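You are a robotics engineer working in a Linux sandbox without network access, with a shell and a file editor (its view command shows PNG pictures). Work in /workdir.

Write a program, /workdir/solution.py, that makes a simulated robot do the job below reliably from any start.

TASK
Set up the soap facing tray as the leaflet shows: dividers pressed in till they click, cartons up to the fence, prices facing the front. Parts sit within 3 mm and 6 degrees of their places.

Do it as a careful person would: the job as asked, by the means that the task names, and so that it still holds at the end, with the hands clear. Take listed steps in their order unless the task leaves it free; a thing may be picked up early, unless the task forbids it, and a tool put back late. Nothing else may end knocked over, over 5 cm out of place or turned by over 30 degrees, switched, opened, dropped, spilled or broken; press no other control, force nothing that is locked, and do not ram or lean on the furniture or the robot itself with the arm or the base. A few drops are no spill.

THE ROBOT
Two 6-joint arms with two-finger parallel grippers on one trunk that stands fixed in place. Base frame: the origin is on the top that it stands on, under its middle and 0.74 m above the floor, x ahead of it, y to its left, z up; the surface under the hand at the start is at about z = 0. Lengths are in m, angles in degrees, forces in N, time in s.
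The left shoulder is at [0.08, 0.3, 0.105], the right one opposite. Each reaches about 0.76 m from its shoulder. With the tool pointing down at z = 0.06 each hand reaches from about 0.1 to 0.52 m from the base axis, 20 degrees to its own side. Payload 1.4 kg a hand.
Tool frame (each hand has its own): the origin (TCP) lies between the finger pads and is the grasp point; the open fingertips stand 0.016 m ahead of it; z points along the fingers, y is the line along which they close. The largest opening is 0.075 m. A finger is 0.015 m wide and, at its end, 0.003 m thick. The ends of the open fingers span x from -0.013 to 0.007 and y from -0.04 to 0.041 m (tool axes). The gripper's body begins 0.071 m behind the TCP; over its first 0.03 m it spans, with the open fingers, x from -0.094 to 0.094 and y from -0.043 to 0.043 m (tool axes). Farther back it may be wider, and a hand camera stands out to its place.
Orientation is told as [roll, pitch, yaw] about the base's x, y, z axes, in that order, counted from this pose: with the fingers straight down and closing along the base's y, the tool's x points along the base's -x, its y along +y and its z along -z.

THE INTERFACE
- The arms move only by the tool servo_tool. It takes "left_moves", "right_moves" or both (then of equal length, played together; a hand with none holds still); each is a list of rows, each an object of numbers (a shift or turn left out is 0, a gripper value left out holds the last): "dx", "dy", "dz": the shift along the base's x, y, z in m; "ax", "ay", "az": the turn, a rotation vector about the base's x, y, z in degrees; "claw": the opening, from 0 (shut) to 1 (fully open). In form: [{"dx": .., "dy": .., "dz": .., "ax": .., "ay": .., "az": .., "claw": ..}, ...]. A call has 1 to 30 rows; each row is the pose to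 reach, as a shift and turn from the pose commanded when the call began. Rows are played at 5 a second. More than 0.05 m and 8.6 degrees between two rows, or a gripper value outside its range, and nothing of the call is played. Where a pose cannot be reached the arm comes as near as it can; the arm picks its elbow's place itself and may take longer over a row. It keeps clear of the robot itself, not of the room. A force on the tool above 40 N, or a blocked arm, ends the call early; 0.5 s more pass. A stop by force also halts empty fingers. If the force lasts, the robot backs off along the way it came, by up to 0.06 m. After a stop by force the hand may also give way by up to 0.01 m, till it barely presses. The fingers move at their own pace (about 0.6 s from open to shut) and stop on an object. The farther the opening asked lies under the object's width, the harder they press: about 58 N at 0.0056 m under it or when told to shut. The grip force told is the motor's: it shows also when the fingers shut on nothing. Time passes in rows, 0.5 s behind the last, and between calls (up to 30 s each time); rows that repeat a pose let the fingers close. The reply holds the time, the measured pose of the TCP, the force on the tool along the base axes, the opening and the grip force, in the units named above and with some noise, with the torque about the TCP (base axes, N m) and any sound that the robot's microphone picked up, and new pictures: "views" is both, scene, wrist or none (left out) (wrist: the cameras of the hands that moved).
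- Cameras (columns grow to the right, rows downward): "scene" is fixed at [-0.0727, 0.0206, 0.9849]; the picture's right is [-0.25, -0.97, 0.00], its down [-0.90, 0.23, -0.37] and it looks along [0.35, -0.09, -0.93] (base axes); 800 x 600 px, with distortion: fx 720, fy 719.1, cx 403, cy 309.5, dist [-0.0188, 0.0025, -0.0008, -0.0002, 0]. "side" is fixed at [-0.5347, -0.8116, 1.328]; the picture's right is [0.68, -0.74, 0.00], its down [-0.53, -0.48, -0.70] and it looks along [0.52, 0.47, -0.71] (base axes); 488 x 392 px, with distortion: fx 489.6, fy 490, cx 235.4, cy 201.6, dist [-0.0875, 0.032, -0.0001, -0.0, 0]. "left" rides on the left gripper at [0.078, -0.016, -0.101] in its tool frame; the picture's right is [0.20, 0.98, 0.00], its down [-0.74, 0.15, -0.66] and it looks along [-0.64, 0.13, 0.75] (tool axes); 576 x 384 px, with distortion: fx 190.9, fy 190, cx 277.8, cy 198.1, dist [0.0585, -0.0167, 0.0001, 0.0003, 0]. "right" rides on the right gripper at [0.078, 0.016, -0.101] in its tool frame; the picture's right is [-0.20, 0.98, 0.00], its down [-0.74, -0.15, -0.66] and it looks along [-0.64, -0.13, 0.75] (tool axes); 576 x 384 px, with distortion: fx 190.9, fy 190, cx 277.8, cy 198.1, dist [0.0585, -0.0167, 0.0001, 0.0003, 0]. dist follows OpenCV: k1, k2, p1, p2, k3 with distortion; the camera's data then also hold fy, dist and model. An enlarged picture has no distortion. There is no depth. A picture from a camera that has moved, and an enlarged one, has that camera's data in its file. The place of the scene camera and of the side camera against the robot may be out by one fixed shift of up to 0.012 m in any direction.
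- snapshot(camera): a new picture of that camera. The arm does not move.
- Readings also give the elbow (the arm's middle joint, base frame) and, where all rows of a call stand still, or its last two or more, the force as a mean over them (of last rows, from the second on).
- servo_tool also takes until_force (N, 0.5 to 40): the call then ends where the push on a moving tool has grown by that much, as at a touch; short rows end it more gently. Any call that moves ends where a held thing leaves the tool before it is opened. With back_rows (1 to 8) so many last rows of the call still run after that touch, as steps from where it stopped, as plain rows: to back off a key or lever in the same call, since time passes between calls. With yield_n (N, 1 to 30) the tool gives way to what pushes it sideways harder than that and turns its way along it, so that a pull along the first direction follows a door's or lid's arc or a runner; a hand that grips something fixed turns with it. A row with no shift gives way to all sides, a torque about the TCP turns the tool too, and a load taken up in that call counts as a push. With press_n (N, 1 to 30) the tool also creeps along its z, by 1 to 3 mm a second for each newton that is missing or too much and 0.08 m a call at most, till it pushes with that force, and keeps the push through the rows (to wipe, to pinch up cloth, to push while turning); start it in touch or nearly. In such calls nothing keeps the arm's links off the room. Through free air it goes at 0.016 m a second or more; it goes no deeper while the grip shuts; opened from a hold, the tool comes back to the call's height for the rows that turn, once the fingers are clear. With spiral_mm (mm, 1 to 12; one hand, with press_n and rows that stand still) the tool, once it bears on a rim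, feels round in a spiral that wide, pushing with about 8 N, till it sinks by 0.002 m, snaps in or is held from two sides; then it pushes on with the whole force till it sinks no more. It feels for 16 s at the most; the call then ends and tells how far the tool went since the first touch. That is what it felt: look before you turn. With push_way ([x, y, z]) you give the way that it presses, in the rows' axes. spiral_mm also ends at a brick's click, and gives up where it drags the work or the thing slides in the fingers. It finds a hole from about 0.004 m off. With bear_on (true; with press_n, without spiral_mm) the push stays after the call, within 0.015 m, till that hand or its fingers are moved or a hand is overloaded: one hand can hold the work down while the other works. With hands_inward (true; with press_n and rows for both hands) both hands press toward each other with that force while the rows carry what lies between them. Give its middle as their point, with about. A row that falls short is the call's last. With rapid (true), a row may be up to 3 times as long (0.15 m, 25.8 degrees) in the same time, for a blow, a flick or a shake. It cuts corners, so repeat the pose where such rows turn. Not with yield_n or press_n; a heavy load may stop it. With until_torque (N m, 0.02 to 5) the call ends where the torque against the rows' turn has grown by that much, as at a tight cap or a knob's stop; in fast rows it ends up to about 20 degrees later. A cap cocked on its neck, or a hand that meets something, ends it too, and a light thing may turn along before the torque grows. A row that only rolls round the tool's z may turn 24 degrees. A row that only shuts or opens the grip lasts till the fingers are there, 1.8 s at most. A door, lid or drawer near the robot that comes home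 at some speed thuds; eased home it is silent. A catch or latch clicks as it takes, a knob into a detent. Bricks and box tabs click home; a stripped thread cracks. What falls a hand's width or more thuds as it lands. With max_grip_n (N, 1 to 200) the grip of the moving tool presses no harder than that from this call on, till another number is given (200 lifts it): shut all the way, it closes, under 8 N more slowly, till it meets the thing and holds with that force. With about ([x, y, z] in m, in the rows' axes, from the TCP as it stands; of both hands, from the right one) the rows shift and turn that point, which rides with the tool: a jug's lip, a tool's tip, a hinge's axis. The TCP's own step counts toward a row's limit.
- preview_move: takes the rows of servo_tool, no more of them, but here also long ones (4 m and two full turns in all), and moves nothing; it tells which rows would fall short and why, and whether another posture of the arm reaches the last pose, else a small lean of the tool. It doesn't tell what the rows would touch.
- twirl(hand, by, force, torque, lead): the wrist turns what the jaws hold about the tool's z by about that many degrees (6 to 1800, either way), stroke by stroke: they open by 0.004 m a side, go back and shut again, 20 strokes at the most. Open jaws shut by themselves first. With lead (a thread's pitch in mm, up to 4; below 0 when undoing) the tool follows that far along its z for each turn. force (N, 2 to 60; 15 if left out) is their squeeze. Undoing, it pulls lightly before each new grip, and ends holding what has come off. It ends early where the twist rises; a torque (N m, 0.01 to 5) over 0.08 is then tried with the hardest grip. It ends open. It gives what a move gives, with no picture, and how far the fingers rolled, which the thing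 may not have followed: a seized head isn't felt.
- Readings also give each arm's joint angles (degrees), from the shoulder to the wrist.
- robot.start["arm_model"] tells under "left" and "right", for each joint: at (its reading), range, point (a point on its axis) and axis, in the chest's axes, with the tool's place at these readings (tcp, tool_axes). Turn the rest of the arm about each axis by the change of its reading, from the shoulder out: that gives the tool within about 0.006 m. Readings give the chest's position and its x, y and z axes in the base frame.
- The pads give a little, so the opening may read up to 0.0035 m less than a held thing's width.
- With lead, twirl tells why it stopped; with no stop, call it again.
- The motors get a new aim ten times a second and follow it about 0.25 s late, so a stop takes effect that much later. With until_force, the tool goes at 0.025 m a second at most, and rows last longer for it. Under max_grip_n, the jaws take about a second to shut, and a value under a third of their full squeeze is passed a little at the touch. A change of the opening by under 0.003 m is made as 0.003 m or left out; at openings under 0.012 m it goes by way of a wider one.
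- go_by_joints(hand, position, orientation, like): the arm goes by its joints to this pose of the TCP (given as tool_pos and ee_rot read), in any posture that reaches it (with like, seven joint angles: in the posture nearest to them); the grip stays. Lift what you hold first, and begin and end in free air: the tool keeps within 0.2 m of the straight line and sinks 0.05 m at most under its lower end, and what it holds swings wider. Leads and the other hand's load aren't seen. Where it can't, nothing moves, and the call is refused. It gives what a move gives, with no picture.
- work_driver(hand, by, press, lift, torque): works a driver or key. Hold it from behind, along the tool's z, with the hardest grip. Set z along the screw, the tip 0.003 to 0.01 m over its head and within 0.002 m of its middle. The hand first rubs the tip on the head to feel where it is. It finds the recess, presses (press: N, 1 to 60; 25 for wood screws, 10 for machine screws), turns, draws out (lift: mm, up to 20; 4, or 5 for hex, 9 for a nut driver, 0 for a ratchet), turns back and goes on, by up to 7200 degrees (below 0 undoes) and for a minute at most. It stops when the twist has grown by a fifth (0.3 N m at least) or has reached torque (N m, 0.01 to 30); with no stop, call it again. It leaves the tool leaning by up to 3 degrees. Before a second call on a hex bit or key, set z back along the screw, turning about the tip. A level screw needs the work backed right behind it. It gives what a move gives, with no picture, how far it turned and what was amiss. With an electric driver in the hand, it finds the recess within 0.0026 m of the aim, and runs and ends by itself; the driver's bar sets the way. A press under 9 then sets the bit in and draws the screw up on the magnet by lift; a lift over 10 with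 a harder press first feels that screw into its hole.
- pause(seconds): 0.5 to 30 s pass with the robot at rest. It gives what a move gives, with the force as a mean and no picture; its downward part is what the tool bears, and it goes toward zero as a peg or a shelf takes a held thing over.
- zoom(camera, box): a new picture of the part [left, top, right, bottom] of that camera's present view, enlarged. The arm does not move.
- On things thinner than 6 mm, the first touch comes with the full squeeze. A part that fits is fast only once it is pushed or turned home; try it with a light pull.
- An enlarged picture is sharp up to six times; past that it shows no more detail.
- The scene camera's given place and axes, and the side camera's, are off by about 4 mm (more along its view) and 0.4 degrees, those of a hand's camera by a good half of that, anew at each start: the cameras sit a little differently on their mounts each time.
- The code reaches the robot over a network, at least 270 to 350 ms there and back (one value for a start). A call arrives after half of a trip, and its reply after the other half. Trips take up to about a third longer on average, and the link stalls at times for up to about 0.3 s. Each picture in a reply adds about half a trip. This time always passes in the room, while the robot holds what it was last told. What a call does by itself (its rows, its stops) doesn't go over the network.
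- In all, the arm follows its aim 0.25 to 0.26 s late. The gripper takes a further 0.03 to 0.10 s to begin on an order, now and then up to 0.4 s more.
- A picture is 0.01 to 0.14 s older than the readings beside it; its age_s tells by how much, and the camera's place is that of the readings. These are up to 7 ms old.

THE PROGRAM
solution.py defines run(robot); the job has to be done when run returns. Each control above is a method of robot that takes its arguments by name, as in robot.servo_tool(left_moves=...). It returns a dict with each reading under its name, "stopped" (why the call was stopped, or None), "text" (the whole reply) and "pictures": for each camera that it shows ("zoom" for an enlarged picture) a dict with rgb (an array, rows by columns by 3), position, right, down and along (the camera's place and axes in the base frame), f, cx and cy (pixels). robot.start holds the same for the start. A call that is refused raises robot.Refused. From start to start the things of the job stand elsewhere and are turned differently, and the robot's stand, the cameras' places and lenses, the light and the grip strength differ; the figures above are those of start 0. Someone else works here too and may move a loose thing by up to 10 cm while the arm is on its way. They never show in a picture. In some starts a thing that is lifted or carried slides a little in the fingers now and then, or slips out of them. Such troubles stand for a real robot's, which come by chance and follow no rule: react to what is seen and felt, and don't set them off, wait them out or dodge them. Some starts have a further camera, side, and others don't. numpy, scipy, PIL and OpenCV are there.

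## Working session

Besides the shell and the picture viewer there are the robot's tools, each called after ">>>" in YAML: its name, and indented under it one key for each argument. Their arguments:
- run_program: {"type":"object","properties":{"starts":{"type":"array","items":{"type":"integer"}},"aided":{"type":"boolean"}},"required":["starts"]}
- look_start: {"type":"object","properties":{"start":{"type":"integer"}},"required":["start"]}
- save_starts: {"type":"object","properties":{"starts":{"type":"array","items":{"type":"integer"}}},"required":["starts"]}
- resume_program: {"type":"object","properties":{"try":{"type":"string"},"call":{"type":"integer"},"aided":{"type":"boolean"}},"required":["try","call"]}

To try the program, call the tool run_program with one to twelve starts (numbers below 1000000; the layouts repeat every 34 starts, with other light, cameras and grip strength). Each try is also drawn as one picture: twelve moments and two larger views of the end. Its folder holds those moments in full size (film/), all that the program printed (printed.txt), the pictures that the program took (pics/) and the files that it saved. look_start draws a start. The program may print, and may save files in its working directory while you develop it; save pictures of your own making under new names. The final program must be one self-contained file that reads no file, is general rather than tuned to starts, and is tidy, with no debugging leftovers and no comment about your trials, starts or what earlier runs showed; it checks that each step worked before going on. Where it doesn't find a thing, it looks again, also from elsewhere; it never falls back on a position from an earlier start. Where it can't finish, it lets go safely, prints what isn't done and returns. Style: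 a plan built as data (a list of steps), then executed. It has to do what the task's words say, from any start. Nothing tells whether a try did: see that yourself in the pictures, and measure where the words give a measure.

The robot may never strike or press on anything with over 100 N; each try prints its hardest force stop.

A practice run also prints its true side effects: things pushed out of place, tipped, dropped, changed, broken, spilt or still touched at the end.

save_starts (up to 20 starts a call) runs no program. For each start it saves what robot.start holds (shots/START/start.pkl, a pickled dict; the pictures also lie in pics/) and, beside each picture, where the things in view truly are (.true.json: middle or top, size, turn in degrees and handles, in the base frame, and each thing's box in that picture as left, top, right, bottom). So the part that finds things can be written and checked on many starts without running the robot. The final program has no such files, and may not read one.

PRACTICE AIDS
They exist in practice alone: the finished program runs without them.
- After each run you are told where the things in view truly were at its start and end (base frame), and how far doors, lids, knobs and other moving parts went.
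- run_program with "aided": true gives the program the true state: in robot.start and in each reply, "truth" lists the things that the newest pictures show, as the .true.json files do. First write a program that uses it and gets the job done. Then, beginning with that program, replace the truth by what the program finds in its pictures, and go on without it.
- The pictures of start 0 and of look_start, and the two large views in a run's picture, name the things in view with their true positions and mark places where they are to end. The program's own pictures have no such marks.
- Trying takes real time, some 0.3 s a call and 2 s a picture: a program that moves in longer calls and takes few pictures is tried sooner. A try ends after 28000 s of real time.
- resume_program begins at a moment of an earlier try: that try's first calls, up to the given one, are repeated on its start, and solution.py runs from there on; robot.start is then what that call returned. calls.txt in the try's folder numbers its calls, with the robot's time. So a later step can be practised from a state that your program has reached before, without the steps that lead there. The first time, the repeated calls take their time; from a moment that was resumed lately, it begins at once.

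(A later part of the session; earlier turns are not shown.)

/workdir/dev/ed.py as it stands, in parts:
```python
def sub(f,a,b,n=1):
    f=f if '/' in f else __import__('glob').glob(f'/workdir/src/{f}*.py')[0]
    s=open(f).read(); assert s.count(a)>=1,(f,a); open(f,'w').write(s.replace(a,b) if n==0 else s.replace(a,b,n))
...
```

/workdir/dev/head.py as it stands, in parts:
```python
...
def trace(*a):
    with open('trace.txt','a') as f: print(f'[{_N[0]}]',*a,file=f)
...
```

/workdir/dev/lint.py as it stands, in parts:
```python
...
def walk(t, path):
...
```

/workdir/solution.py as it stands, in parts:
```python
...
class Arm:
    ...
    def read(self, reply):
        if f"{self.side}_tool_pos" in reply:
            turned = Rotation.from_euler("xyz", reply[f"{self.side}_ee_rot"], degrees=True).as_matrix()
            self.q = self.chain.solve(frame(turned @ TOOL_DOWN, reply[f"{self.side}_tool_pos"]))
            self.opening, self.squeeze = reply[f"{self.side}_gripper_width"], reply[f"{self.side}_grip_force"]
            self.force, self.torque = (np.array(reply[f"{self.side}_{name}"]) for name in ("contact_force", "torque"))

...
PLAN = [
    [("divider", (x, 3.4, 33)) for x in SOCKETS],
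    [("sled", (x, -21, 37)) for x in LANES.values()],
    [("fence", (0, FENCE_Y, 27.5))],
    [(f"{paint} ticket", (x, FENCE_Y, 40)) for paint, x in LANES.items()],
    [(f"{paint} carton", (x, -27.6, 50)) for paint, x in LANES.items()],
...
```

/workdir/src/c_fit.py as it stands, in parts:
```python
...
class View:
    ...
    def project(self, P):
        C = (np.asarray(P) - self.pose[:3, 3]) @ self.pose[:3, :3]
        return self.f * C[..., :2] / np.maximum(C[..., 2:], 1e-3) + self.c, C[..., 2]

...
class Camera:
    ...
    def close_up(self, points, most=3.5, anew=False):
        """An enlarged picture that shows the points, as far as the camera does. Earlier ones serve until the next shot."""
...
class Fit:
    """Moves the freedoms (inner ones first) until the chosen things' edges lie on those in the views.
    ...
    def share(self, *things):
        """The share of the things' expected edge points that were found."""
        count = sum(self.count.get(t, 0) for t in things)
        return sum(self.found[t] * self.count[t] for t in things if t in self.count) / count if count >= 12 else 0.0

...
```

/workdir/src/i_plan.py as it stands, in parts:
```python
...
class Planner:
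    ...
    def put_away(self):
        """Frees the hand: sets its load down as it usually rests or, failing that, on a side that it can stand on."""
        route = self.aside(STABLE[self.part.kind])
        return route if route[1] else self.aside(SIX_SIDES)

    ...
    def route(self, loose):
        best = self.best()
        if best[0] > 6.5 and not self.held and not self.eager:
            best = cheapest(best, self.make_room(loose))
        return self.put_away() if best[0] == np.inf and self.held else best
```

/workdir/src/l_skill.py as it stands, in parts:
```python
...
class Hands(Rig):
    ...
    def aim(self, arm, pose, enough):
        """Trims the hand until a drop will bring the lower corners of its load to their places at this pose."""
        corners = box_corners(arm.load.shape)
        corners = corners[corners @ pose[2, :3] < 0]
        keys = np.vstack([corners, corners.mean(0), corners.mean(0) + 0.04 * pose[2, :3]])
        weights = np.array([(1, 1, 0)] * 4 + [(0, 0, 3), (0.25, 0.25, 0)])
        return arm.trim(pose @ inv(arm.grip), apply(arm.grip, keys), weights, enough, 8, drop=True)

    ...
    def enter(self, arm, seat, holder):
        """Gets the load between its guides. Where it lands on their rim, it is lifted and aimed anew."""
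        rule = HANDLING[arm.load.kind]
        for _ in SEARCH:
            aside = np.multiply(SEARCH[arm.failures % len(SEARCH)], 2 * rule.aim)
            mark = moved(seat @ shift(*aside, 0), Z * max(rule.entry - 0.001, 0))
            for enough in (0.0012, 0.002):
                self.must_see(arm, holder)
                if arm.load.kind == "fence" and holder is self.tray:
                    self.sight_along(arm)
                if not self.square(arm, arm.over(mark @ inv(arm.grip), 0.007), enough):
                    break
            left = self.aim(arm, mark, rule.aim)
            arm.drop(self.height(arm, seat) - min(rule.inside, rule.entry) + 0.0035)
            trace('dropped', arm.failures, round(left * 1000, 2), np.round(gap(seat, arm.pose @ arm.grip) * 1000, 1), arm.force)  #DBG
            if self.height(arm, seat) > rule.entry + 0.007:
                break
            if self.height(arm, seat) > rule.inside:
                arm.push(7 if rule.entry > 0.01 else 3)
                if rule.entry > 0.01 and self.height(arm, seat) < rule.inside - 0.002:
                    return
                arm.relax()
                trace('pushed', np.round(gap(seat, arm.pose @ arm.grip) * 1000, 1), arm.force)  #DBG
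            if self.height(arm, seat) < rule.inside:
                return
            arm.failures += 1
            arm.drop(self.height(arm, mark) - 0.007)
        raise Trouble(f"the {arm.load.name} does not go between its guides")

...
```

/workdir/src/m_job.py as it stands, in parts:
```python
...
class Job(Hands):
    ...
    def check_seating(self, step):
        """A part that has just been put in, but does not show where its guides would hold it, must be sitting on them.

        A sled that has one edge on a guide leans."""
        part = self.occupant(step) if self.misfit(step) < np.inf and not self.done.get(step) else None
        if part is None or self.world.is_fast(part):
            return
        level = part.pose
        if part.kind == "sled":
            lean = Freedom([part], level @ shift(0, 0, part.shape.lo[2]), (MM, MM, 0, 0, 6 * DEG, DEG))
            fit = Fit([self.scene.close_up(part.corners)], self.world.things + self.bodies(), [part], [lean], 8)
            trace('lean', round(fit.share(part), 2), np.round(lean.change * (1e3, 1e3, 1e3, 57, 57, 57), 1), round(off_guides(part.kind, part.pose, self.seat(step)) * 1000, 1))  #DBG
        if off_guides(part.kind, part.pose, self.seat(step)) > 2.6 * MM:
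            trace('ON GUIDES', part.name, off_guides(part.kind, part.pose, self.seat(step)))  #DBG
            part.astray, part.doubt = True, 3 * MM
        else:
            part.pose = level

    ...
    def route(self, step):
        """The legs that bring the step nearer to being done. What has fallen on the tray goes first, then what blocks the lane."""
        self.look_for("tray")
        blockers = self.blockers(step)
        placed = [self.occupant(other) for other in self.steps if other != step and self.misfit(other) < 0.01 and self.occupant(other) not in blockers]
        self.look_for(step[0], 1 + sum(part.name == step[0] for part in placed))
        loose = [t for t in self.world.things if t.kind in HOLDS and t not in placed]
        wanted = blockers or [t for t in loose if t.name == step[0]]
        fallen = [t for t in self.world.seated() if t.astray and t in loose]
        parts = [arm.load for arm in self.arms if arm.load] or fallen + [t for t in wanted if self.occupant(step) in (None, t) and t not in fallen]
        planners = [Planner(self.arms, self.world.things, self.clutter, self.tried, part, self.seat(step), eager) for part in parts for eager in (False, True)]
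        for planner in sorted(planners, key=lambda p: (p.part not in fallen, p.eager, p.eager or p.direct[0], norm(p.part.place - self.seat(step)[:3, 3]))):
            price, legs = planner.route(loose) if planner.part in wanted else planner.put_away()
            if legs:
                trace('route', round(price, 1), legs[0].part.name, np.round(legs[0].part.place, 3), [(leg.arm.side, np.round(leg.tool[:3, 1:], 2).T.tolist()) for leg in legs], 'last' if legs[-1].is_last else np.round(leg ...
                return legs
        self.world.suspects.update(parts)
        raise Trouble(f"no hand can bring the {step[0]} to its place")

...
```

```bash
cd /workdir && export OMP_NUM_THREADS=1 && grep -c DBG src/*.py && python - <<'EOF'
s=open('src/a_geom.py').read()
if not s.startswith('"""'):
    doc='''"""Sets up the soap facing tray as its leaflet shows.

PLAN lists the parts with their places on the tray, in the leaflet's order. For each of them the program finds the part by
fitting its shape to the camera pictures, plans a grasp and a route (with a hand-over or a rest if one hand cannot do it),
brings it in under the hand's camera, and checks the outcome with the scene camera before it goes on.
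"""
'''
    open('src/a_geom.py','w').write(doc+s)
EOF
cat > tidy.sh <<'EOF'
#!/bin/bash
cd /workdir; cat src/*.py | grep -v '#DBG' | python dev/space.py > solution.py; python -m py_compile solution.py
EOF
cat > dev/space.py <<'EOF'
import sys,re
s=sys.stdin.read()
s=re.sub(r'\n+(# -{20,} .*)\n+',r'\n\n\n\1\n\n',s)
sys.stdout.write(s.rstrip('\n')+'\n')
EOF
chmod +x tidy.sh; ./tidy.sh; wc solution.py; python -m pyflakes solution.py 2>&1 | head; grep -nE "trace|logcall|loglook|SCORES|save_|seat_error|_tm|_T0|open\(|pickle|truth|DBG" solution.py; cat dev/lint.py | head -40
```

```text
src/a_geom.py:0
src/b_models.py:0
src/c_fit.py:0
src/d_kin.py:0
src/e_find.py:0
src/f_world.py:14
src/g_arm.py:1
src/h_room.py:0
src/i_plan.py:0
src/j_job0.py:0
src/k_rig.py:9
src/l_skill.py:11
src/m_job.py:7
  2874  19312 154318 solution.py
python3.13: No module named pyflakes
2252:        fit = Fit([view], things, marks + targets + held, freedoms, tries=10, hops=25 * (np.trace(cover[:3, :3]) > 0.01 ** 2))
"""Poor man's linter: undefined globals, unused globals, attribute/method clashes, unused methods."""
import ast, sys, builtins, symtable, re
f = sys.argv[1] if len(sys.argv) > 1 else 'solution.py'
src = open(f).read(); tree = ast.parse(src)
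top = symtable.symtable(src, f, 'exec')
defined = {s.get_name() for s in top.get_symbols() if s.is_assigned() or s.is_imported() or s.is_namespace()}
used = set()
def walk(t, path):
    for s in t.get_symbols():
        if s.is_referenced() and (s.is_global() or t is top):
            used.add(s.get_name())
            if s.get_name() not in defined and not hasattr(builtins, s.get_name()):
                print('UNDEFINED', s.get_name(), 'in', path)
        if t.get_type() == 'function' and s.is_assigned() and s.is_local() and not s.is_referenced() and not s.is_free() and not s.get_name().startswith('_'):
            if not any(s.get_name() in [x.get_name() for x in c.get_symbols() if x.is_free()] for c in allkids(t)):
                print('unused local', s.get_name(), 'in', path)
        if t.get_type() == 'function' and s.is_parameter() and not s.is_referenced() and s.get_name() not in ('self',) and not s.get_name().startswith(('_', '.')):
            if not any(s.get_name() in [x.get_name() for x in c.get_symbols() if x.is_free()] for c in allkids(t)):
                print('unused parameter', s.get_name(), 'in', path)
    for c in t.get_children(): walk(c, path + '.' + c.get_name())
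def allkids(t):
    for c in t.get_children():
        yield c; yield from allkids(c)
walk(top, '')
print('unused globals', sorted(defined - used))
methods = {}
for n in ast.walk(tree):
    if isinstance(n, ast.ClassDef):
        for m in n.body:
            if isinstance(m, ast.FunctionDef): methods.setdefault(m.name, []).append(n.name)
stored, loaded = set(), set()
for n in ast.walk(tree):
    if isinstance(n, ast.Attribute):
        (stored if isinstance(n.ctx, ast.Store) else loaded).add(n.attr)
print('attribute/method clashes', {k: methods[k] for k in stored if k in methods})
print('unused methods', [k for k in methods if k not in loaded and not k.startswith('__')])
print('stored, never read', sorted(stored - loaded))
names = [n.name for n in tree.body if isinstance(n, (ast.FunctionDef, ast.ClassDef))]
print('defined twice', sorted({n for n in names if names.count(n) > 1}))
```

```bash
cd /workdir && export OMP_NUM_THREADS=1 && python dev/lint.py | grep -vE '^unused (local|parameter)'; python - <<'EOF'
# AST-based unused locals / params (comprehension-safe)
import ast
tree=ast.parse(open('/workdir/solution.py').read())
for f in ast.walk(tree):
    if isinstance(f,ast.FunctionDef):
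        loads={n.id for n in ast.walk(f) if isinstance(n,ast.Name) and isinstance(n.ctx,ast.Load)}
        aug={n.target.id for n in ast.walk(f) if isinstance(n,ast.AugAssign) and isinstance(n.target,ast.Name)}
        st={n.id for n in ast.walk(f) if isinstance(n,ast.Name) and isinstance(n.ctx,ast.Store)}
        ps={a.arg for a in f.args.args}
        u=[x for x in (st|ps)-loads-aug if x not in('self','_')]
        if u: print(f.name,f.lineno,u)
EOF
awk 'length>160' solution.py | wc -l; awk 'length>140' solution.py | wc -l;  awk 'length>120' solution.py | wc -l; cat src/c_fit.py
```

```text
unused globals ['carton_shape', 'run', 'ticket_shape']
attribute/method clashes {'lead': ['Arm'], 'value': ['Fit'], 'pose': ['Chain', 'Offset', 'Arm'], 'call': ['Rig'], 'leg': ['Planner'], 'doubt': ['Fit'], 'corners': ['Thing'], 'height': ['Hands'], 'locate': ['Arm'], 'hidden': ['Planner'], 'bend': ['Offset'], 'aim': ['Hands'], 'view': ['Camera'], 'weight': ['Offset']}
unused methods []
stored, never read []
defined twice []
close_up 357 ['ahead']
enter 2577 ['left']
check_seating 2773 ['fit']
route 2799 ['price']
2
32
152

# ---------------------------------------------------------------- pictures

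class View:
    """A picture without distortion, in log colours, with its camera's pose."""

    def __init__(self, picture):
        rgb = picture["rgb"]
        self.f, self.c = float(picture["f"]), np.array([picture["cx"], picture["cy"]], float)
        if "dist" in picture:
            lens = np.array([[self.f, 0, self.c[0]], [0, picture["fy"], self.c[1]], [0, 0, 1]])
            plain = np.array([[self.f, 0, self.c[0]], [0, self.f, self.c[1]], [0, 0, 1]])
            maps = cv2.initUndistortRectifyMap(lens, np.array(picture["dist"], float), None, plain,
                                               rgb.shape[1::-1], cv2.CV_32FC1)
            rgb = cv2.remap(rgb, *maps, cv2.INTER_CUBIC, borderMode=cv2.BORDER_REPLICATE)
        self.rgb = rgb
        self.size = np.array(rgb.shape[1::-1])
        self.soft = cv2.GaussianBlur(rgb.astype(np.float32), (0, 0), 0.7)
        axes = np.array([picture["right"], picture["down"], picture["along"]], float).T
        u, _, vt = np.linalg.svd(axes)
        self.given = frame(u @ vt, picture["position"])
        self.pose = self.given

    def from_above(self):
        """What the camera would show of this view if it looked straight down."""
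        above = View({"rgb": np.zeros((720, 720, 3), np.uint8), "f": 170, "cx": 360, "cy": 360,
                      "right": -Y, "down": -X, "along": -Z, "position": self.pose[:3, 3]})
        uv, ahead = self.project(self.pose[:3, 3] + above.rays(np.indices((720, 720))[::-1].transpose(1, 2, 0)))
        above.soft = np.maximum(self.colours(uv), 1) * (self.inside(uv) & (ahead > 0))[..., None]
        above.rgb = above.soft.astype(np.uint8)
        return above

    def project(self, P):
        C = (np.asarray(P) - self.pose[:3, 3]) @ self.pose[:3, :3]
        return self.f * C[..., :2] / np.maximum(C[..., 2:], 1e-3) + self.c, C[..., 2]

    def rays(self, uv):
        xy = (uv - self.c) / self.f
        return np.concatenate([xy, np.ones_like(xy[..., :1])], -1) @ self.pose[:3, :3].T

    def at_height(self, uv, z):
        d = self.rays(np.asarray(uv, float))
        return self.pose[:3, 3] + d * (z - self.pose[2, 3]) / d[..., 2:]

    def inside(self, uv, margin=2):
        return ((uv > margin) & (uv < self.size - 1 - margin)).all(-1)

    def colours(self, uv):
        flat = uv.reshape(-1, 2).astype(np.float32)
        flat = np.resize(flat, (len(flat) // 1024 + 1, 1024, 2))
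        out = cv2.remap(self.soft, flat, None, cv2.INTER_LINEAR, borderMode=cv2.BORDER_REPLICATE)
        return out.reshape(-1, 3)[:uv.size // 2].reshape(uv.shape[:-1] + (3,))


class Camera:
    """Takes pictures and enlarged parts of them. `locate` tells the camera's true pose, given a picture or none.

    `table` is the tone that the table has in them."""

    def __init__(self, call, name, picture, locate):
        self.call, self.name, self.locate, self.table = call, name, locate, np.zeros(3, np.float32)
        self.whole, self.bend, self.kept = View(picture), picture["dist"][:2] if "dist" in picture else (0, 0), []

    def view(self, picture):
        view = View(picture)
        view.pose = self.locate(view)
        return view

    def shot(self):
        self.kept = []
        return self.view(self.call("snapshot", camera=self.name)["pictures"][self.name])

    def close_up(self, points, most=3.5, anew=False):
        """An enlarged picture that shows the points, as far as the camera does. Earlier ones serve until the next shot."""
        whole = self.whole
        whole.pose = self.locate(None)
        uv, ahead = whole.project(points)
        r2 = np.minimum((((uv - whole.c) / whole.f) ** 2).sum(1, keepdims=True), 3)
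        uv = np.clip(whole.c + (uv - whole.c) * (1 + self.bend[0] * r2 + self.bend[1] * r2 ** 2), 0, whole.size - 1)
        lo, hi = uv.min(0), uv.max(0)
        size = np.rint(whole.size * np.clip(((hi - lo + 30) / whole.size).max(), 1 / most, 1))
        self.kept = [] if anew else self.kept
        for corner, span, view in self.kept:
            if span[0] < 1.3 * size[0] and (corner <= np.maximum(lo - 10, 0)).all() and (corner + span >= np.minimum(hi + 10, whole.size)).all():
                view.pose = whole.pose
                return view
        corner = np.clip(np.rint((lo + hi - size) / 2), 0, whole.size - size)
        reply = self.call("zoom", camera=self.name, box=[int(v) for v in (*corner, *(corner + size))])
        self.kept.append((corner, size, self.view(reply["pictures"]["zoom"])))
        return self.kept[-1][2]


def cast(view, things, uv):
    """For each pixel: the depth, the thing's number, the paint and the normal of what is seen there."""
    eye, d = view.pose[:3, 3], view.rays(uv)
    depth = np.where(d[:, 2] < -1e-6, -eye[2] / np.minimum(d[:, 2], -1e-6), 9.0)
    owner, paint = np.full(len(uv), -1), np.zeros(len(uv), int)
    normal = np.tile(Z, (len(uv), 1))
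    order = np.argsort(uv[:, 0])
    us, vs = uv[order, 0], uv[order, 1]
    for k, thing in enumerate(things):
        R = thing.pose[:3, :3]
        local_eye = (eye - thing.pose[:3, 3]) @ R
        spots, ahead = view.project(apply(thing.pose, thing.shape.corners))
        first = 0
        for s in thing.shape.solids:
            part = slice(first, first + len(s.corners))
            first = part.stop
            if ahead[part].max() < 0.005:
                continue
            lo, hi = spots[part].min(0), spots[part].max(0)
            a, b = np.searchsorted(us, (lo[0], hi[0]))
            idx = order[a:b][(vs[a:b] >= lo[1]) & (vs[a:b] <= hi[1])]
            if not len(idx):
                continue
            normals = s.planes[:, :3] @ R.T
            rate = d[idx] @ normals.T
            t = -(s.planes[:, :3] @ local_eye + s.planes[:, 3]) / np.where(np.abs(rate) < 1e-9, 1e-9, rate)
            enter = np.where(rate < 0, t, -9.0)
            near, far = enter.max(1), np.where(rate >= 0, t, 9.0).min(1)
            hit = (near < far) & (near > 0) & (near < depth[idx])
            idx = idx[hit]
            depth[idx], owner[idx], paint[idx] = near[hit], k, PAINT_NUMBER[s.paint]
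            normal[idx] = normals[enter[hit].argmax(1)]
    return depth, owner, paint, normal


def expected_tone(paint, normal):
    level = np.clip(normal[:, 2:], 0, 1)
    return PAINT_TONE[paint, 0] * level + PAINT_TONE[paint, 1] * (1 - level)


def agreement(change, way):
    """How far a change of tone goes a given way; much less if it also goes across."""
    return (change * way).sum(-1) ** 3 / np.maximum((change ** 2).sum(-1), 1e-6)


GRAZE = 0.13


class Edges:
    """The points on the things' edges that should show in a view, and the colour step across each.

    The lines on a face that is seen edge-on run together. Near a hand, a face may be in its shadow or in the sun:
    the step at a fold may go either way, and one between paints may be that of level faces, or only one of hue."""

    def __init__(self, view, things, chosen, pitch=4.0):
        P, W, who, line = [np.zeros((0, 3))], [np.zeros((0, 3))], [np.zeros(0, int)], [np.zeros(0, int)]
        for k, thing in enumerate(things):
            if thing in chosen:
                P.append(apply(thing.pose, thing.shape.points))
                W.append(thing.shape.ways @ thing.pose[:3, :3].T)
                who.append(np.full(len(P[-1]), k))
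                line.append(thing.shape.lines + 10000 * k)
        P, W, who, line = np.vstack(P), np.vstack(W), np.concatenate(who), np.concatenate(line)
        uv, z = view.project(P)
        along = view.project(P + 1.5 * MM * W)[0] - uv
        length = np.linalg.norm(along, axis=1)
        keep = view.inside(uv, 3) & (z > 0.02) & (np.arange(len(P)) * 0.618034 % 1 < length / pitch)
        P, uv, z, who, line, along = P[keep], uv[keep], z[keep], who[keep], line[keep], unit(along[keep])
        n = along[:, ::-1] * (1, -1)
        both = [v.reshape((2, len(P)) + v.shape[1:]) for v in cast(view, things, np.vstack([uv + 0.4 * n, uv - 0.4 * n]))]
        depth, owner, paint, normal = both
        near = np.abs(depth - z) < 4 * z / view.f
        step = expected_tone(paint[0], normal[0]) - expected_tone(paint[1], normal[1])
        same = paint[0] == paint[1]
        shaded = ~same & (normal[..., 2] < 0.7).any(0)
        step[shaded, 0] /= 1 + 2 * np.linalg.norm(step[shaded, 1:], axis=1)
        facing = (normal * unit(view.pose[:3, 3] - P)).sum(2) > GRAZE
        keep = ((owner == who) & near & facing).any(0) & (depth > z - 6 * z / view.f).all(0)
        keep &= (np.linalg.norm(step, axis=1) > 0.14) & (paint != PAINT_NUMBER["unknown"]).all(0)
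        self.view, self.P, self.uv, self.z, self.n, self.who = view, P[keep], uv[keep], z[keep], n[keep], who[keep]
        self.size = np.linalg.norm(step[keep], axis=1)
        self.step = unit(step[keep]).astype(np.float32)
        self.trust = np.where(same[keep], 0.5, 1.0)
        from_hand = np.min([np.linalg.norm(self.P - t.place, axis=1) for t in things if t.name == "hand"] + [np.ones(len(self.P))], 0)
        self.either = same[keep] & (from_hand < 0.06)
        level = (PAINT_TONE[paint[0], 0] - PAINT_TONE[paint[1], 0])[keep].astype(np.float32) * (from_hand < 0.2)[:, None]
        self.sunlit, self.hue = unit(level), unit(level[:, 1:]) * (np.linalg.norm(level[:, 1:], axis=1) > 0.15)[:, None]
        self.first = np.diff(line[keep], prepend=-1) > 0

    def pull(self):
        """How many pixels each point moves across its edge, per metre that it moves in space."""
        v = self.view
        g = np.c_[self.n * v.f, -(self.n * (self.uv - v.c)).sum(1)] / self.z[:, None]
        return g @ v.pose[:3, :3].T

    def profile(self, reach):
        """How well the picture shows the expected step at each whole pixel across the edge. Highlights are paler."""
        offsets = np.arange(-reach - 1, reach + 2)
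        spots = self.uv[:, None] + offsets[:, None] * self.n[:, None]
        along = self.n[:, None, ::-1] * (1.2, -1.2)
        rgb = (self.view.colours(spots) + self.view.colours(spots + along) + self.view.colours(spots - along)) / 3
        t = tone(rgb)
        change = t[:, 2:] - t[:, :-2]
        vivid = np.clip((252 - np.maximum(rgb[:, 2:], rgb[:, :-2]).max(2, keepdims=True)) / 35, 0.3, 1) ** np.float32((0, 1, 1))
        match = agreement(change, unit(self.step[:, None] * vivid))
        match = np.maximum(match, -match * self.either[:, None])
        if self.sunlit.any():
            match = np.max([match, 0.7 * agreement(change, unit(self.sunlit[:, None] * vivid)), 0.6 * agreement(change[..., 1:], self.hue[:, None])], 0)
        match *= self.view.inside(spots[:, 1:-1], 1)
        return match, np.linalg.norm(rgb[:, 2:] - rgb[:, :-2], axis=2)


class Freedom:
    """Lets things or views move together: the spreads (or covariance) of three shifts and three turns in a frame."""

    def __init__(self, members, where, spread):
        self.members, self.where = list(members), where
        spread = np.asarray(spread, float)
        self.spread = np.linalg.cholesky(spread + 1e-13 * np.eye(6)) if spread.ndim == 2 else np.diag(spread + 1e-7)
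        self.value = np.zeros(6)

    @property
    def change(self):
        return self.spread @ self.value

    def motion(self):
        return self.where @ frame(rot(self.change[3:]), self.change[:3]) @ inv(self.where)

    def columns(self, edges, things):
        sign = np.array([t in self.members for t in things], float)[edges.who] - (edges.view in self.members)
        g, R = edges.pull() * sign[:, None], self.where[:3, :3]
        return np.c_[g @ R, cross(edges.P - apply(self.where, self.change[:3]), g) @ R] @ self.spread


class Fit:
    """Moves the freedoms (inner ones first) until the chosen things' edges lie on those in the views.

    With hops, it searches that many times more, each time from near the best so far."""

    def __init__(self, views, things, chosen, freedoms, tries=0, pitch=4.0, reach=None, hops=0):
        self.views, self.things, self.chosen, self.freedoms = views, things, chosen, freedoms
        self.before = {member: member.pose for f in freedoms for member in f.members}
        self.rng = np.random.default_rng(0)
        self.found, self.count, self.score, self.cover = {}, {}, 0.0, np.eye(6 * len(freedoms))
        if not self.expect(pitch * 1.5):
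            return
        reach = reach or int(np.clip(2.6 * np.percentile(np.linalg.norm(self.J, axis=1), 85) + 1, 4, 45))
        self.measure(reach)
        self.settle(self.search(tries, reach))
        best = self.score, self.value
        for _ in range(hops):
            self.place(best[1] + self.rng.normal(size=len(best[1])))
            if self.expect(pitch * 1.5):
                self.measure(reach)
                self.settle(self.search(tries, reach))
                best = max(best, (self.score, self.value), key=lambda result: result[0])
            self.place(best[1])
        for last, r in enumerate((min(reach, 5), 3)):
            if not self.expect(pitch):
                return
            self.measure(r)
            self.settle(self.value, widths=(1.2, 0.8) if last else (2.0, 1.3, 1.0))
        self.judge()

    @property
    def value(self):
        return np.concatenate([f.value for f in self.freedoms])

    def expect(self, pitch):
        """Lists the edge points that should show; tells whether there are enough."""
        self.edges = [e for e in (Edges(v, self.things, self.chosen, pitch) for v in self.views) if len(e.P)]
        if sum(len(e.P) for e in self.edges) < 8:
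            return False
        self.J = np.vstack([np.hstack([f.columns(e, self.things) for f in self.freedoms]) for e in self.edges])
        return True

    def measure(self, reach):
        """Finds the likeliest steps within so many pixels of each edge point."""
        profiles = [e.profile(reach + 1) for e in self.edges]
        match, slope = (np.vstack(v) for v in zip(*profiles))
        self.trust = np.concatenate([e.trust for e in self.edges])
        self.who = np.concatenate([e.who for e in self.edges])
        self.firsts = np.flatnonzero(np.concatenate([e.first for e in self.edges]))
        self.firmness = np.concatenate([1 / (0.3 ** 2 + (0.15 * MM * e.view.f / e.z[e.first]) ** 2) for e in self.edges])
        size = np.concatenate([e.size for e in self.edges])
        mid = match[:, 1:-1]
        peak = (mid >= match[:, :-2]) & (mid > match[:, 2:])
        strength = mid / np.minimum(0.04 + 0.12 * size, 0.2)[:, None]
        self.weight = np.where(peak, strength ** 3 / (1 + strength ** 3), 0) * (0.5 + 0.5 * mid / (mid.max(1, keepdims=True) + 1e-6))
        slope = np.where((slope[:, 1:-1] > slope[:, :-2] * 0.7) & (slope[:, 1:-1] > slope[:, 2:] * 0.7), 1, 0)[..., None] * np.stack(
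            [slope[:, :-2], slope[:, 1:-1], slope[:, 2:]], -1)
        bend = np.maximum(2 * slope[..., 1] - slope[..., 0] - slope[..., 2], 1e-6)
        self.spot = np.arange(-reach, reach + 1) + np.clip(0.5 * (slope[..., 2] - slope[..., 0]) / bend, -0.9, 0.9)
        best = np.argsort(-self.weight, axis=1)[:, :max(3, reach // 3)]
        self.peaks = np.take_along_axis(self.spot, best, 1), np.take_along_axis(self.weight, best, 1)

    def improve(self, value, start, width):
        """One step towards the edges that lie within about `width` pixels; gives the new value and its score.

        The points of one edge share an error, so a long edge counts for little more than a short one."""
        spot, weight = self.peaks
        off = spot - (self.J @ (value - start))[:, None]
        near = weight * np.exp(-0.5 * (off / width) ** 2)
        total = near.sum(1)
        gain = self.trust * total / (total + 0.15) / (1.2 * width) ** 2
        rows = np.c_[self.J, (near * off).sum(1) / (total + 1e-9)]
        sums = np.add.reduceat(rows * gain[:, None], self.firsts)
        normal = rows.T @ (rows * gain[:, None]) - sums.T @ (sums / (self.firmness + np.add.reduceat(gain, self.firsts))[:, None])
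        self.cover = normal[:-1, :-1] + np.eye(len(value))
        step = np.linalg.solve(self.cover, normal[:-1, -1] - value)
        self.near = near.max(1)
        return value + step, float(self.trust @ self.near) - 1.0 * float(value @ value)

    def search(self, tries, reach):
        """Starts from several places within the spreads, and keeps the one that ends best."""
        start = self.value
        seeds = [start]
        if tries:
            draws = self.rng.normal(size=(60 * tries, len(start))) 
            rows = self.rng.permutation(len(self.J))[:300]
            blur = max(1.5, reach / 7)
            spot, weight = (v[rows] for v in self.peaks)
            grid = np.arange(-reach, reach + 1)
            table = (weight[..., None] * np.exp(-0.5 * ((spot[..., None] - grid) / blur) ** 2)).max(1)
            table = np.pad(table * self.trust[rows, None], ((0, 0), (1, 1)))
            cells = np.clip(np.rint(draws @ self.J[rows].T).astype(int) + reach + 1, 0, 2 * reach + 2)
            seeds += list(start + draws[np.argsort(-table[np.arange(len(rows)), cells].sum(1))[:tries]])
        results = []
        for k, value in enumerate(seeds):
            width = reach / 2.5 if k == 0 else max(2.5, reach / 5)
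            while width > 1.3:
                value, score = self.improve(value, start, width)
                width *= 0.8
            for _ in range(2):
                value, score = self.improve(value, start, 1.3)
            results.append((score, k, value))
        if tries:
            value = start
            for width in (2.0, 1.6, 1.3, 1.3):
                value, score = self.improve(value, start, width)
            results.append((score, -1, value))
        return max(results, key=lambda r: r[0])[2]

    def settle(self, value, widths=(1.3,)):
        start = self.value
        for width in widths:
            for _ in range(2):
                value, self.score = self.improve(value, start, width)
        self.place(value)

    def place(self, value):
        self.undo()
        for k, f in enumerate(self.freedoms):
            f.value = value[6 * k:6 * k + 6]
            for member in f.members:
                member.pose = f.motion() @ member.pose

    def undo(self):
        for member, pose in self.before.items():
            member.pose = pose

    def judge(self):
        for k in set(self.who):
            mine = self.who == k
            self.count[self.things[k]] = int(mine.sum())
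            self.found[self.things[k]] = float(np.average(self.near[mine] > 0.2, weights=self.trust[mine]))

    def share(self, *things):
        """The share of the things' expected edge points that were found."""
        count = sum(self.count.get(t, 0) for t in things)
        return sum(self.found[t] * self.count[t] for t in things if t in self.count) / count if count >= 12 else 0.0

    def doubt(self, freedom):
        """The covariance that is left of a freedom's shifts and turns."""
        k = 6 * self.freedoms.index(freedom)
        return freedom.spread @ np.linalg.inv(self.cover)[k:k + 6, k:k + 6] @ freedom.spread.T
```

```bash
cd /workdir && export OMP_NUM_THREADS=1 && sed -i 's/[ \t]*$//' src/*.py && python - <<'EOF'
import sys; sys.path.insert(0,'dev')
from ed import *
sub('c_','''        uv, ahead = whole.project(points)
''','''        uv = whole.project(points)[0]
''')
sub('l_','left = self.aim(arm, mark, rule.aim)','self.aim(arm, mark, rule.aim)')
sub('l_',"round(left * 1000, 2), ","")
sub('m_','fit = Fit([self.scene.close_up(part.corners)]','Fit([self.scene.close_up(part.corners)]')
sub('m_',"round(fit.share(part), 2), ","")
sub('m_','price, legs = planner.route(loose) if planner.part in wanted else planner.put_away()','_, legs = planner.route(loose) if planner.part in wanted else planner.put_away()')
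sub('m_',"trace('route', round(price, 1), ","trace('route', round(_, 1), ")
EOF
cat src/e_find.py; grep -n "self.aim(\|\.trim(" src/*.py | cut -c1-120
```

```text
# ---------------------------------------------------------------- finding things by their colours

# Tones relative to the table's: paint, mean, spread.
SWATCHES = [
    ("table", (0, 0, 0), (0.15, 0.025, 0.045)), ("table", (-0.55, 0.02, 0.04), (0.3, 0.035, 0.07)),
    ("plate", (-0.1, -0.11, -0.26), (0.25, 0.04, 0.06)), ("plate", (-1.1, -0.1, -0.26), (0.5, 0.05, 0.08)),
    ("wood", (-0.05, 0.11, 0.16), (0.22, 0.035, 0.07)), ("wood", (-0.9, 0.23, 0.42), (0.35, 0.06, 0.13)),
    ("red", (-0.1, 0.42, 0.08), (0.25, 0.12, 0.1)), ("red", (-1.0, 0.8, 0.5), (0.35, 0.25, 0.2)),
    ("blue", (-0.3, -0.47, -0.85), (0.3, 0.12, 0.2)), ("blue", (-1.0, -0.42, -1.0), (0.35, 0.12, 0.22)),
    ("white", (0.36, -0.04, -0.13), (0.12, 0.03, 0.06)),
    ("pink", (0.29, 0.14, -0.13), (0.14, 0.05, 0.05)), ("pink", (-0.3, 0.25, 0.0), (0.3, 0.08, 0.08)),
    ("green", (0.12, -0.3, -0.05), (0.18, 0.08, 0.06)), ("green", (-0.45, -0.25, 0.1), (0.3, 0.1, 0.1)),
    ("yellow", (0.3, -0.01, 0.12), (0.1, 0.025, 0.06)),
    ("yellow", (0.2, 0.02, 0.36), (0.15, 0.03, 0.14)), ("yellow", (-0.35, 0.08, 0.58), (0.3, 0.05, 0.2))]
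CONFUSED = {"white": ("label",), "red": ("pink",), "pink": ("red", "label"), "yellow": ("wood", "label"), "green": ("label",)}
WORK_AREA = np.array([[0.03, -0.66], [0.72, 0.66]])


def pixel_grid(lo, hi, step):
    return np.mgrid[lo[0]:hi[0]:step, lo[1]:hi[1]:step].reshape(2, -1).T.astype(float)


def outline(view, thing, grow=0):
    """A mask of the pixels that the thing covers."""
    mask = np.zeros(view.size[::-1], np.uint8)
    for solid in thing.shape.solids:
        uv, ahead = view.project(apply(thing.pose, solid.corners))
        if ahead.min() > 0.01:
            cv2.fillConvexPoly(mask, cv2.convexHull(np.rint(uv * 16).astype(np.int32)), 1, cv2.LINE_8, 4)
    return cv2.dilate(mask, np.ones((2 * grow + 1,) * 2, np.uint8)) > 0


def telling(paint, normal):
    """Where the colour tells something: white in shade looks like the table."""
    return (paint != PAINT_NUMBER["unknown"]) & (~np.isin(paint, (PAINT_NUMBER["white"], PAINT_NUMBER["label"])) | (normal[:, 2] > 0.7))


class Survey:
    """How much each pixel of a view looks like each paint."""

    def __init__(self, view, known):
        self.view = view
        ground = view.at_height(pixel_grid((0, 0), view.size, 1), 0.02)[:, :2].reshape(*view.size, 2).swapaxes(0, 1)
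        self.open = ((ground > WORK_AREA[0]) & (ground < WORK_AREA[1])).all(2) & view.rgb.any(2)
        self.area, self.hidden = self.open.copy(), ~view.rgb.any(2)
        for thing in known:
            self.claim(thing)
        tones = tone(view.soft)
        middle = tones[self.open & (ground[..., 0] < 0.55) & (np.abs(ground[..., 1]) < 0.35 + abs(view.pose[1, 3]))][::7]
        for _ in range(2):
            middle = middle[np.abs(middle - np.median(middle, 0))[:, 1:].max(1) < 0.08]
        self.table = np.median(middle, 0)
        tones -= self.table
        coarse = cv2.resize(tones, None, fx=0.125, fy=0.125, interpolation=cv2.INTER_NEAREST)
        bare = self.classify(coarse)["table"][..., None] ** 2
        blur = 0.045 * view.f / view.pose[2, 3] / 8
        light = cv2.GaussianBlur(coarse * bare, (0, 0), blur) / (cv2.GaussianBlur(bare, (0, 0), blur)[..., None] + 0.05)
        self.maps = self.classify(tones - cv2.resize(light * np.float32((0.5, 1, 1)), tuple(view.size)))
        bare = cv2.erode((self.open & (self.maps["table"] > 0.7)).astype(np.uint8), np.ones((9, 9), np.uint8))
        count, patches, sizes, _ = cv2.connectedComponentsWithStats(bare)
        if count > 1:
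            wide = np.isin(patches, 1 + np.flatnonzero(sizes[1:, 4] > 0.008 * sizes[1:, 4].max()))
            top = cv2.fillConvexPoly(np.zeros_like(bare), cv2.convexHull(cv2.findNonZero(wide.astype(np.uint8))), 1)
            self.area &= cv2.dilate(top, np.ones((15, 15), np.uint8)) > 0
            self.open &= self.area

    @staticmethod
    def classify(tones):
        likeness = {}
        for paint, mean, spread in SWATCHES:
            miss = cv2.transform(np.square((tones - np.float32(mean)) / np.float32(spread)), np.ones((1, 3), np.float32))
            likeness[paint] = likeness.get(paint, 0) + 1 / np.square(np.square(1 + miss / 6))
        total = sum(likeness.values()) + np.float32(1e-3)
        m = {paint: v / total for paint, v in likeness.items()}
        return dict(m, black=m["plate"], label=m["white"] + m["plate"], pink=m["pink"] + 0.7 * m["red"],
                    red=m["red"] + 0.6 * m["pink"], wood=m["wood"] + 0.6 * m["red"] + 0.2 * m["yellow"])

    def claim(self, thing):
        """Takes the pixels of a known thing out of the search."""
        mask = outline(self.view, thing, 1)
        self.open &= ~mask
        self.hidden |= mask

    def evidence(self, blur):
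        """For each paint's number, its map with the claimed pixels taken out."""
        stack = np.zeros((len(PAINTS),) + self.open.shape, np.float32)
        for paint, seen in self.maps.items():
            stack[PAINT_NUMBER[paint]] = cv2.GaussianBlur(np.where(self.open, seen, np.float32(0.25) * self.hidden), (0, 0), blur)
        return stack

    def seeds(self, paint, area, most):
        """The middles of the patches of a paint that could be a thing with that area seen from above."""
        size = np.sqrt(area) * self.view.f / self.view.pose[2, 3]
        seen = self.maps[paint] * self.open
        dense = cv2.GaussianBlur(seen, (0, 0), 0.35 * size) - 0.8 * cv2.blur(seen, (int(2.5 * size),) * 2)
        rows, columns = np.nonzero((dense == cv2.dilate(dense, np.ones((int(0.8 * size) | 1,) * 2))) & (dense > 0.03))
        return np.c_[columns, rows][np.argsort(-dense[rows, columns])[:most]].astype(float)

    def contrast(self, shape, pose, paint, stack, shifts):
        """For each shift in pixels: how much more of its paints there is on the shape than round it. And its area."""
        view = self.view
        corners = cv2.convexHull(view.project(apply(pose, shape.corners))[0].astype(np.float32))[:, 0]
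        rim = 0.007 * view.f / view.pose[2, 3]
        step = max(1.0, np.sqrt((cv2.contourArea(corners) + rim * cv2.arcLength(corners, True)) / 450))
        uv = pixel_grid(corners.min(0) - rim, corners.max(0) + rim, step)
        uv += (np.arange(len(uv))[:, None] * (0.618, 0.382) % 1 - 0.5) * step
        outward = unit(np.roll(corners, -1, 0) - corners)[:, ::-1] * (1, -1)
        uv = uv[(uv @ outward.T - (corners * outward).sum(1)).max(1) < rim]
        _, owner, paints, normal = cast(view, [Thing("", pose, shape)], uv)
        inside, ring = (owner == 0) & telling(paints, normal), owner < 0
        if inside.sum() < 5:
            return np.zeros(len(shifts)), 0.0
        weight = inside * np.maximum(np.bincount(paints, inside)[paints], 1) ** -0.3
        weight = weight / weight.sum() - 0.7 * ring / max(ring.sum(), 1)
        paints[ring] = PAINT_NUMBER[paint]
        u, v = (np.clip(np.rint(uv[:, k]).astype(int) + shifts[:, k, None], 0, view.size[k] - 1) for k in (0, 1))
        return stack[paints, v, u] @ weight, (owner == 0).sum() * step ** 2

    def match(self, shape, paint, rests, seed, stack, turns, stray=None):
        """The pose near a pixel in which the shape stands out best, and its contrast there."""
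        view = self.view

        def best_of(seed, reach, poses):
            shifts = pixel_grid((-reach,) * 2, (reach + 0.1,) * 2, max(1.0, reach / 9)).round().astype(int)
            results = []
            for pose in poses:
                middle = apply(pose, shape.middle)
                values, area = self.contrast(shape, moved(pose, view.at_height(seed, middle[2]) - middle), paint, stack, shifts)
                spot = seed + shifts[values.argmax()]
                results.append((values.max() * area ** 0.25, values.max(), spot, moved(pose, view.at_height(spot, middle[2]) - middle)))
            return max(results, key=lambda r: r[0])

        reach = (stray or 0.3 * norm(shape.hi - shape.lo)) * view.f / view.pose[2, 3]
        _, value, spot, pose = best_of(seed, reach, [turn(Z, yaw) @ rest for rest in rests for yaw in turns])
        if value > 0.1:
            nudges = np.linspace(-0.6, 0.6, 7) * (turns[1] - turns[0])
            _, value, spot, pose = best_of(spot, max(2, reach // 6), [turn(Z, a) @ pose for a in nudges])
        return pose, float(value)

    def unexplained(self, paint, things):
        """Where the paint shows although no known thing has it (above 0), and where the part surely is not (below 0)."""
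        v, u = np.nonzero(self.hidden & self.area)
        depth, _, paints, _ = cast(self.view, things, np.c_[u, v].astype(float))
        alike, against = np.zeros(self.open.shape, np.uint8), np.full(self.open.shape, 0.4, np.float32)
        alike[v, u] = np.isin(paints, [PAINT_NUMBER[p] for p in (paint, "unknown", *CONFUSED.get(paint, ()))])
        against[v, u] = np.where(self.view.pose[2, 3] + depth * self.view.rays(np.c_[u, v])[:, 2] > 0.028, 0.15, 0.4)
        known = (cv2.dilate(alike, np.ones((3, 3), np.uint8)) > 0) | ~self.area
        return self.maps[paint] * ~known, against * ~known


class Relief:
    """The height of whatever is known, all over the table."""

    CELL = 0.002

    def __init__(self, things):
        self.corner = WORK_AREA[0] - 0.2
        self.height = np.zeros(np.ceil((WORK_AREA[1] + 0.2 - self.corner) / self.CELL).astype(int), np.float32)
        for corners in sorted((apply(t.pose, s.corners) for t in things for s in t.shape.solids), key=lambda c: c[:, 2].max()):
            cells = np.rint(16 * (corners[:, :2] - self.corner) / self.CELL).astype(np.int32)[:, ::-1]
            cv2.fillConvexPoly(self.height, cv2.convexHull(np.ascontiguousarray(cells)), float(corners[:, 2].max()), cv2.LINE_8, 4)
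        self.height = cv2.erode(self.height, np.ones((2, 2), np.uint8))

    def gaps(self, points):
        """How far each set of points would have to sink to rest."""
        cells = np.clip(np.rint((points[..., :2] - self.corner) / self.CELL).astype(int), 0, np.array(self.height.shape) - 1)
        return np.sort(points[..., 2] - self.height[cells[..., 0], cells[..., 1]], -1)[..., 1]

    def settle(self, part, eye):
        """Moves a part along the line of sight until it rests. One that nearly lies flat on the table is laid flat; tells if so."""
        middle, faces = apply(part.pose, part.shape.middle), ConvexHull(part.shape.corners - part.shape.middle).equations
        faces = faces[faces[:, :3] @ part.pose[2, :3] < -np.cos(7 * DEG)]
        flat = len(faces) > 0 and self.gaps(apply(part.pose, part_skin(part.name)) * (1, 1, 0)) == 0
        tip = rot(cross(part.pose[:3, :3] @ faces[faces[:, 3].argmax(), :3], -Z)) if flat else np.eye(3)
        pose = shift(*middle) @ frame(tip) @ shift(*-middle) @ part.pose
        sink = self.gaps(apply(pose, part_skin(part.name)))
        flat = flat and abs(sink) < 0.012
        part.pose = moved(pose if flat else part.pose, (eye - middle) * np.clip(sink, -0.012, 0.012) / (eye - middle)[2] * (-1 if flat else -0.5))
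        return flat


def silhouette_scores(view, evidence, shape, poses):
    """The evidence that the shape covers at each pose."""
    spots = np.rint(16 * view.project(placed(poses, shape.corners))[0]).astype(np.int32)
    ends = np.cumsum([len(s.corners) for s in shape.solids])
    parts = [slice(end - len(s.corners), end) for s, end in zip(shape.solids, ends) if s.paint not in ("label", "unknown")]
    scores = []
    for uv in spots:
        lo, hi = np.maximum(uv.min(0) // 16, 0), np.maximum(uv.max(0) // 16 + 2, 0)
        window = evidence[lo[1]:hi[1], lo[0]:hi[0]]
        mask = np.zeros(window.shape, np.uint8)
        for part in parts if window.size else ():
            cv2.fillConvexPoly(mask, cv2.convexHull((uv[part] - 16 * lo).astype(np.int32)), 1, cv2.LINE_8, 4)
        scores.append(window[mask > 0].sum())
    return np.array(scores)


def likely_poses(view, evidence, relief, name, seed, most=8):
    """Poses of a part, any way up and on top of anything, whose outlines cover the evidence round a pixel; the best first."""
    rng, shape, skin_points, eye = np.random.default_rng(0), SHAPES[name], part_skin(name), view.pose[:3, 3]

    def scores_of(turned, middles):
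        """Moves each middle along its line of sight until the part rests, then scores the poses."""
        poses = np.tile(np.eye(4), (len(turned), 1, 1))
        poses[:, :3, :3] = turned
        for _ in range(3):
            poses[:, :3, 3] = middles - turned @ shape.middle
            gaps = relief.gaps(placed(poses, skin_points))
            middles = middles - (middles - eye) * (gaps / (middles - eye)[:, 2])[:, None]
        return poses, silhouette_scores(view, evidence, shape, poses) * (1 - np.abs(gaps) / 0.1 - 0.4 * (poses[:, 2, 3] - poses[:, 2, 3].min()))

    level = [(turn(Z, yaw) @ side)[:3, :3] for side in SIX_SIDES for yaw in np.arange(0, 360, 10) * DEG]
    turned = np.concatenate([level, Rotation.from_quat(rng.normal(size=(1200, 4))).as_matrix()])
    poses, scores = scores_of(turned, np.tile(view.at_height(seed, 0.02), (len(turned), 1)))
    best = np.r_[np.argsort(-scores[:len(level)])[:24], len(level) + np.argsort(-scores[len(level):])[:40]]
    poses, scores = poses[best], scores[best]
    tips = np.r_[np.tile((0, 0, 1), (24, 1)), np.ones((40, 3))]
    for spread in np.repeat((1, 0.7, 0.45, 0.25), 14):
        nudges = Rotation.from_rotvec(rng.normal(size=(len(poses), 3)) * tips * spread * 10 * DEG).as_matrix()
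        new, values = scores_of(nudges @ poses[:, :3, :3], placed(poses, shape.middle[None])[:, 0] + rng.normal(size=(len(poses), 3)) * spread * (0.006, 0.006, 0))
        poses, scores = np.where((values > scores)[:, None, None], new, poses), np.maximum(values, scores)
    chosen = []
    for k in np.argsort(-scores * (1.06 - 0.06 * tips[:, 0])):
        alike = (np.abs(np.diag(poses[k, :3, :3].T @ pose[:3, :3])).min() > 0.975 and norm(poses[k, :3, 3] - pose[:3, 3]) < 0.012 for _, pose in chosen)
        if scores[k] > 0.7 * scores.max() and not any(alike):
            chosen.append((scores[k], poses[k]))
    return chosen[:most]


class Clutter:
    """A map of how tall unknown things on the table may be, from what a view shows that is neither table nor kit."""

    CELL, TALLEST = 0.008, 0.12

    def __init__(self, survey=None):
        self.corner = WORK_AREA[0] - 0.1
        self.height = np.zeros(np.ceil((WORK_AREA[1] + 0.1 - self.corner) / self.CELL).astype(int))
        if survey:
            view = survey.view
            odd = cv2.morphologyEx(((survey.maps["table"] < 0.15) & ~survey.hidden).astype(np.uint8), cv2.MORPH_OPEN, np.ones((7, 7), np.uint8))
            odd = cv2.morphologyEx(odd, cv2.MORPH_CLOSE, np.ones((9, 9), np.uint8))
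            cells = np.indices(self.height.shape).transpose(1, 2, 0) * self.CELL + self.corner
            standing = np.ones(self.height.shape, bool)
            for z in np.arange(0.005, self.TALLEST, 0.01):
                uv = view.project(np.dstack([cells, np.full(self.height.shape, z)]))[0]
                u, v = np.clip(np.rint(uv).astype(int), 0, view.size - 1).transpose(2, 0, 1)
                standing &= (odd[v, u] > 0) & view.inside(uv)
                self.height += 0.01 * standing
        self.away = cv2.distanceTransform((self.height == 0).astype(np.uint8), cv2.DIST_L2, 3).clip(0, 100) * self.CELL
        self.height = cv2.dilate(self.height, np.ones((3, 3)))

    def cells(self, points):
        cells = np.clip(np.rint((points[..., :2] - self.corner) / self.CELL).astype(int), 0, np.array(self.height.shape) - 1)
        return cells[..., 0], cells[..., 1]

    def distance(self, points):
        return self.away[self.cells(points)]

    def price(self, points):
        """What it costs to put each set of points where something may be."""
        height = self.height[self.cells(points)]
        return np.minimum(60 * ((height - points[..., 2]) * (height > 0)).max(-1, initial=0), 3)
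src/l_skill.py:112:        arm.trim(moved(tool, Z * (leg.depth + 0.004)), PINCH, np.tile((1, 1, 0.3), (len(PINCH), 1)), 
src/l_skill.py:114:        arm.trim(tool, PINCH, np.ones_like(PINCH), 0.0015, most=3, free=False)
src/l_skill.py:135:            taker.trim(part.pose @ taking.tool @ shift(0, 0, -back), PINCH, np.ones_like(PINCH), 0.00
src/l_skill.py:159:        arm.trim(tool, keys, np.tile((0.6, 0.6, 1), (4, 1)), enough, 4)
src/l_skill.py:168:        return arm.trim(pose @ inv(arm.grip), apply(arm.grip, keys), weights, enough, 8, drop=True)
src/l_skill.py:186:            self.aim(arm, mark, rule.aim)
src/l_skill.py:216:            self.aim(arm, seat, 0.0008)
src/l_skill.py:235:            arm.trim(goal @ inv(arm.grip), apply(arm.grip, corners), np.tile((1, 1, 0.45), (4, 1)), 0
```

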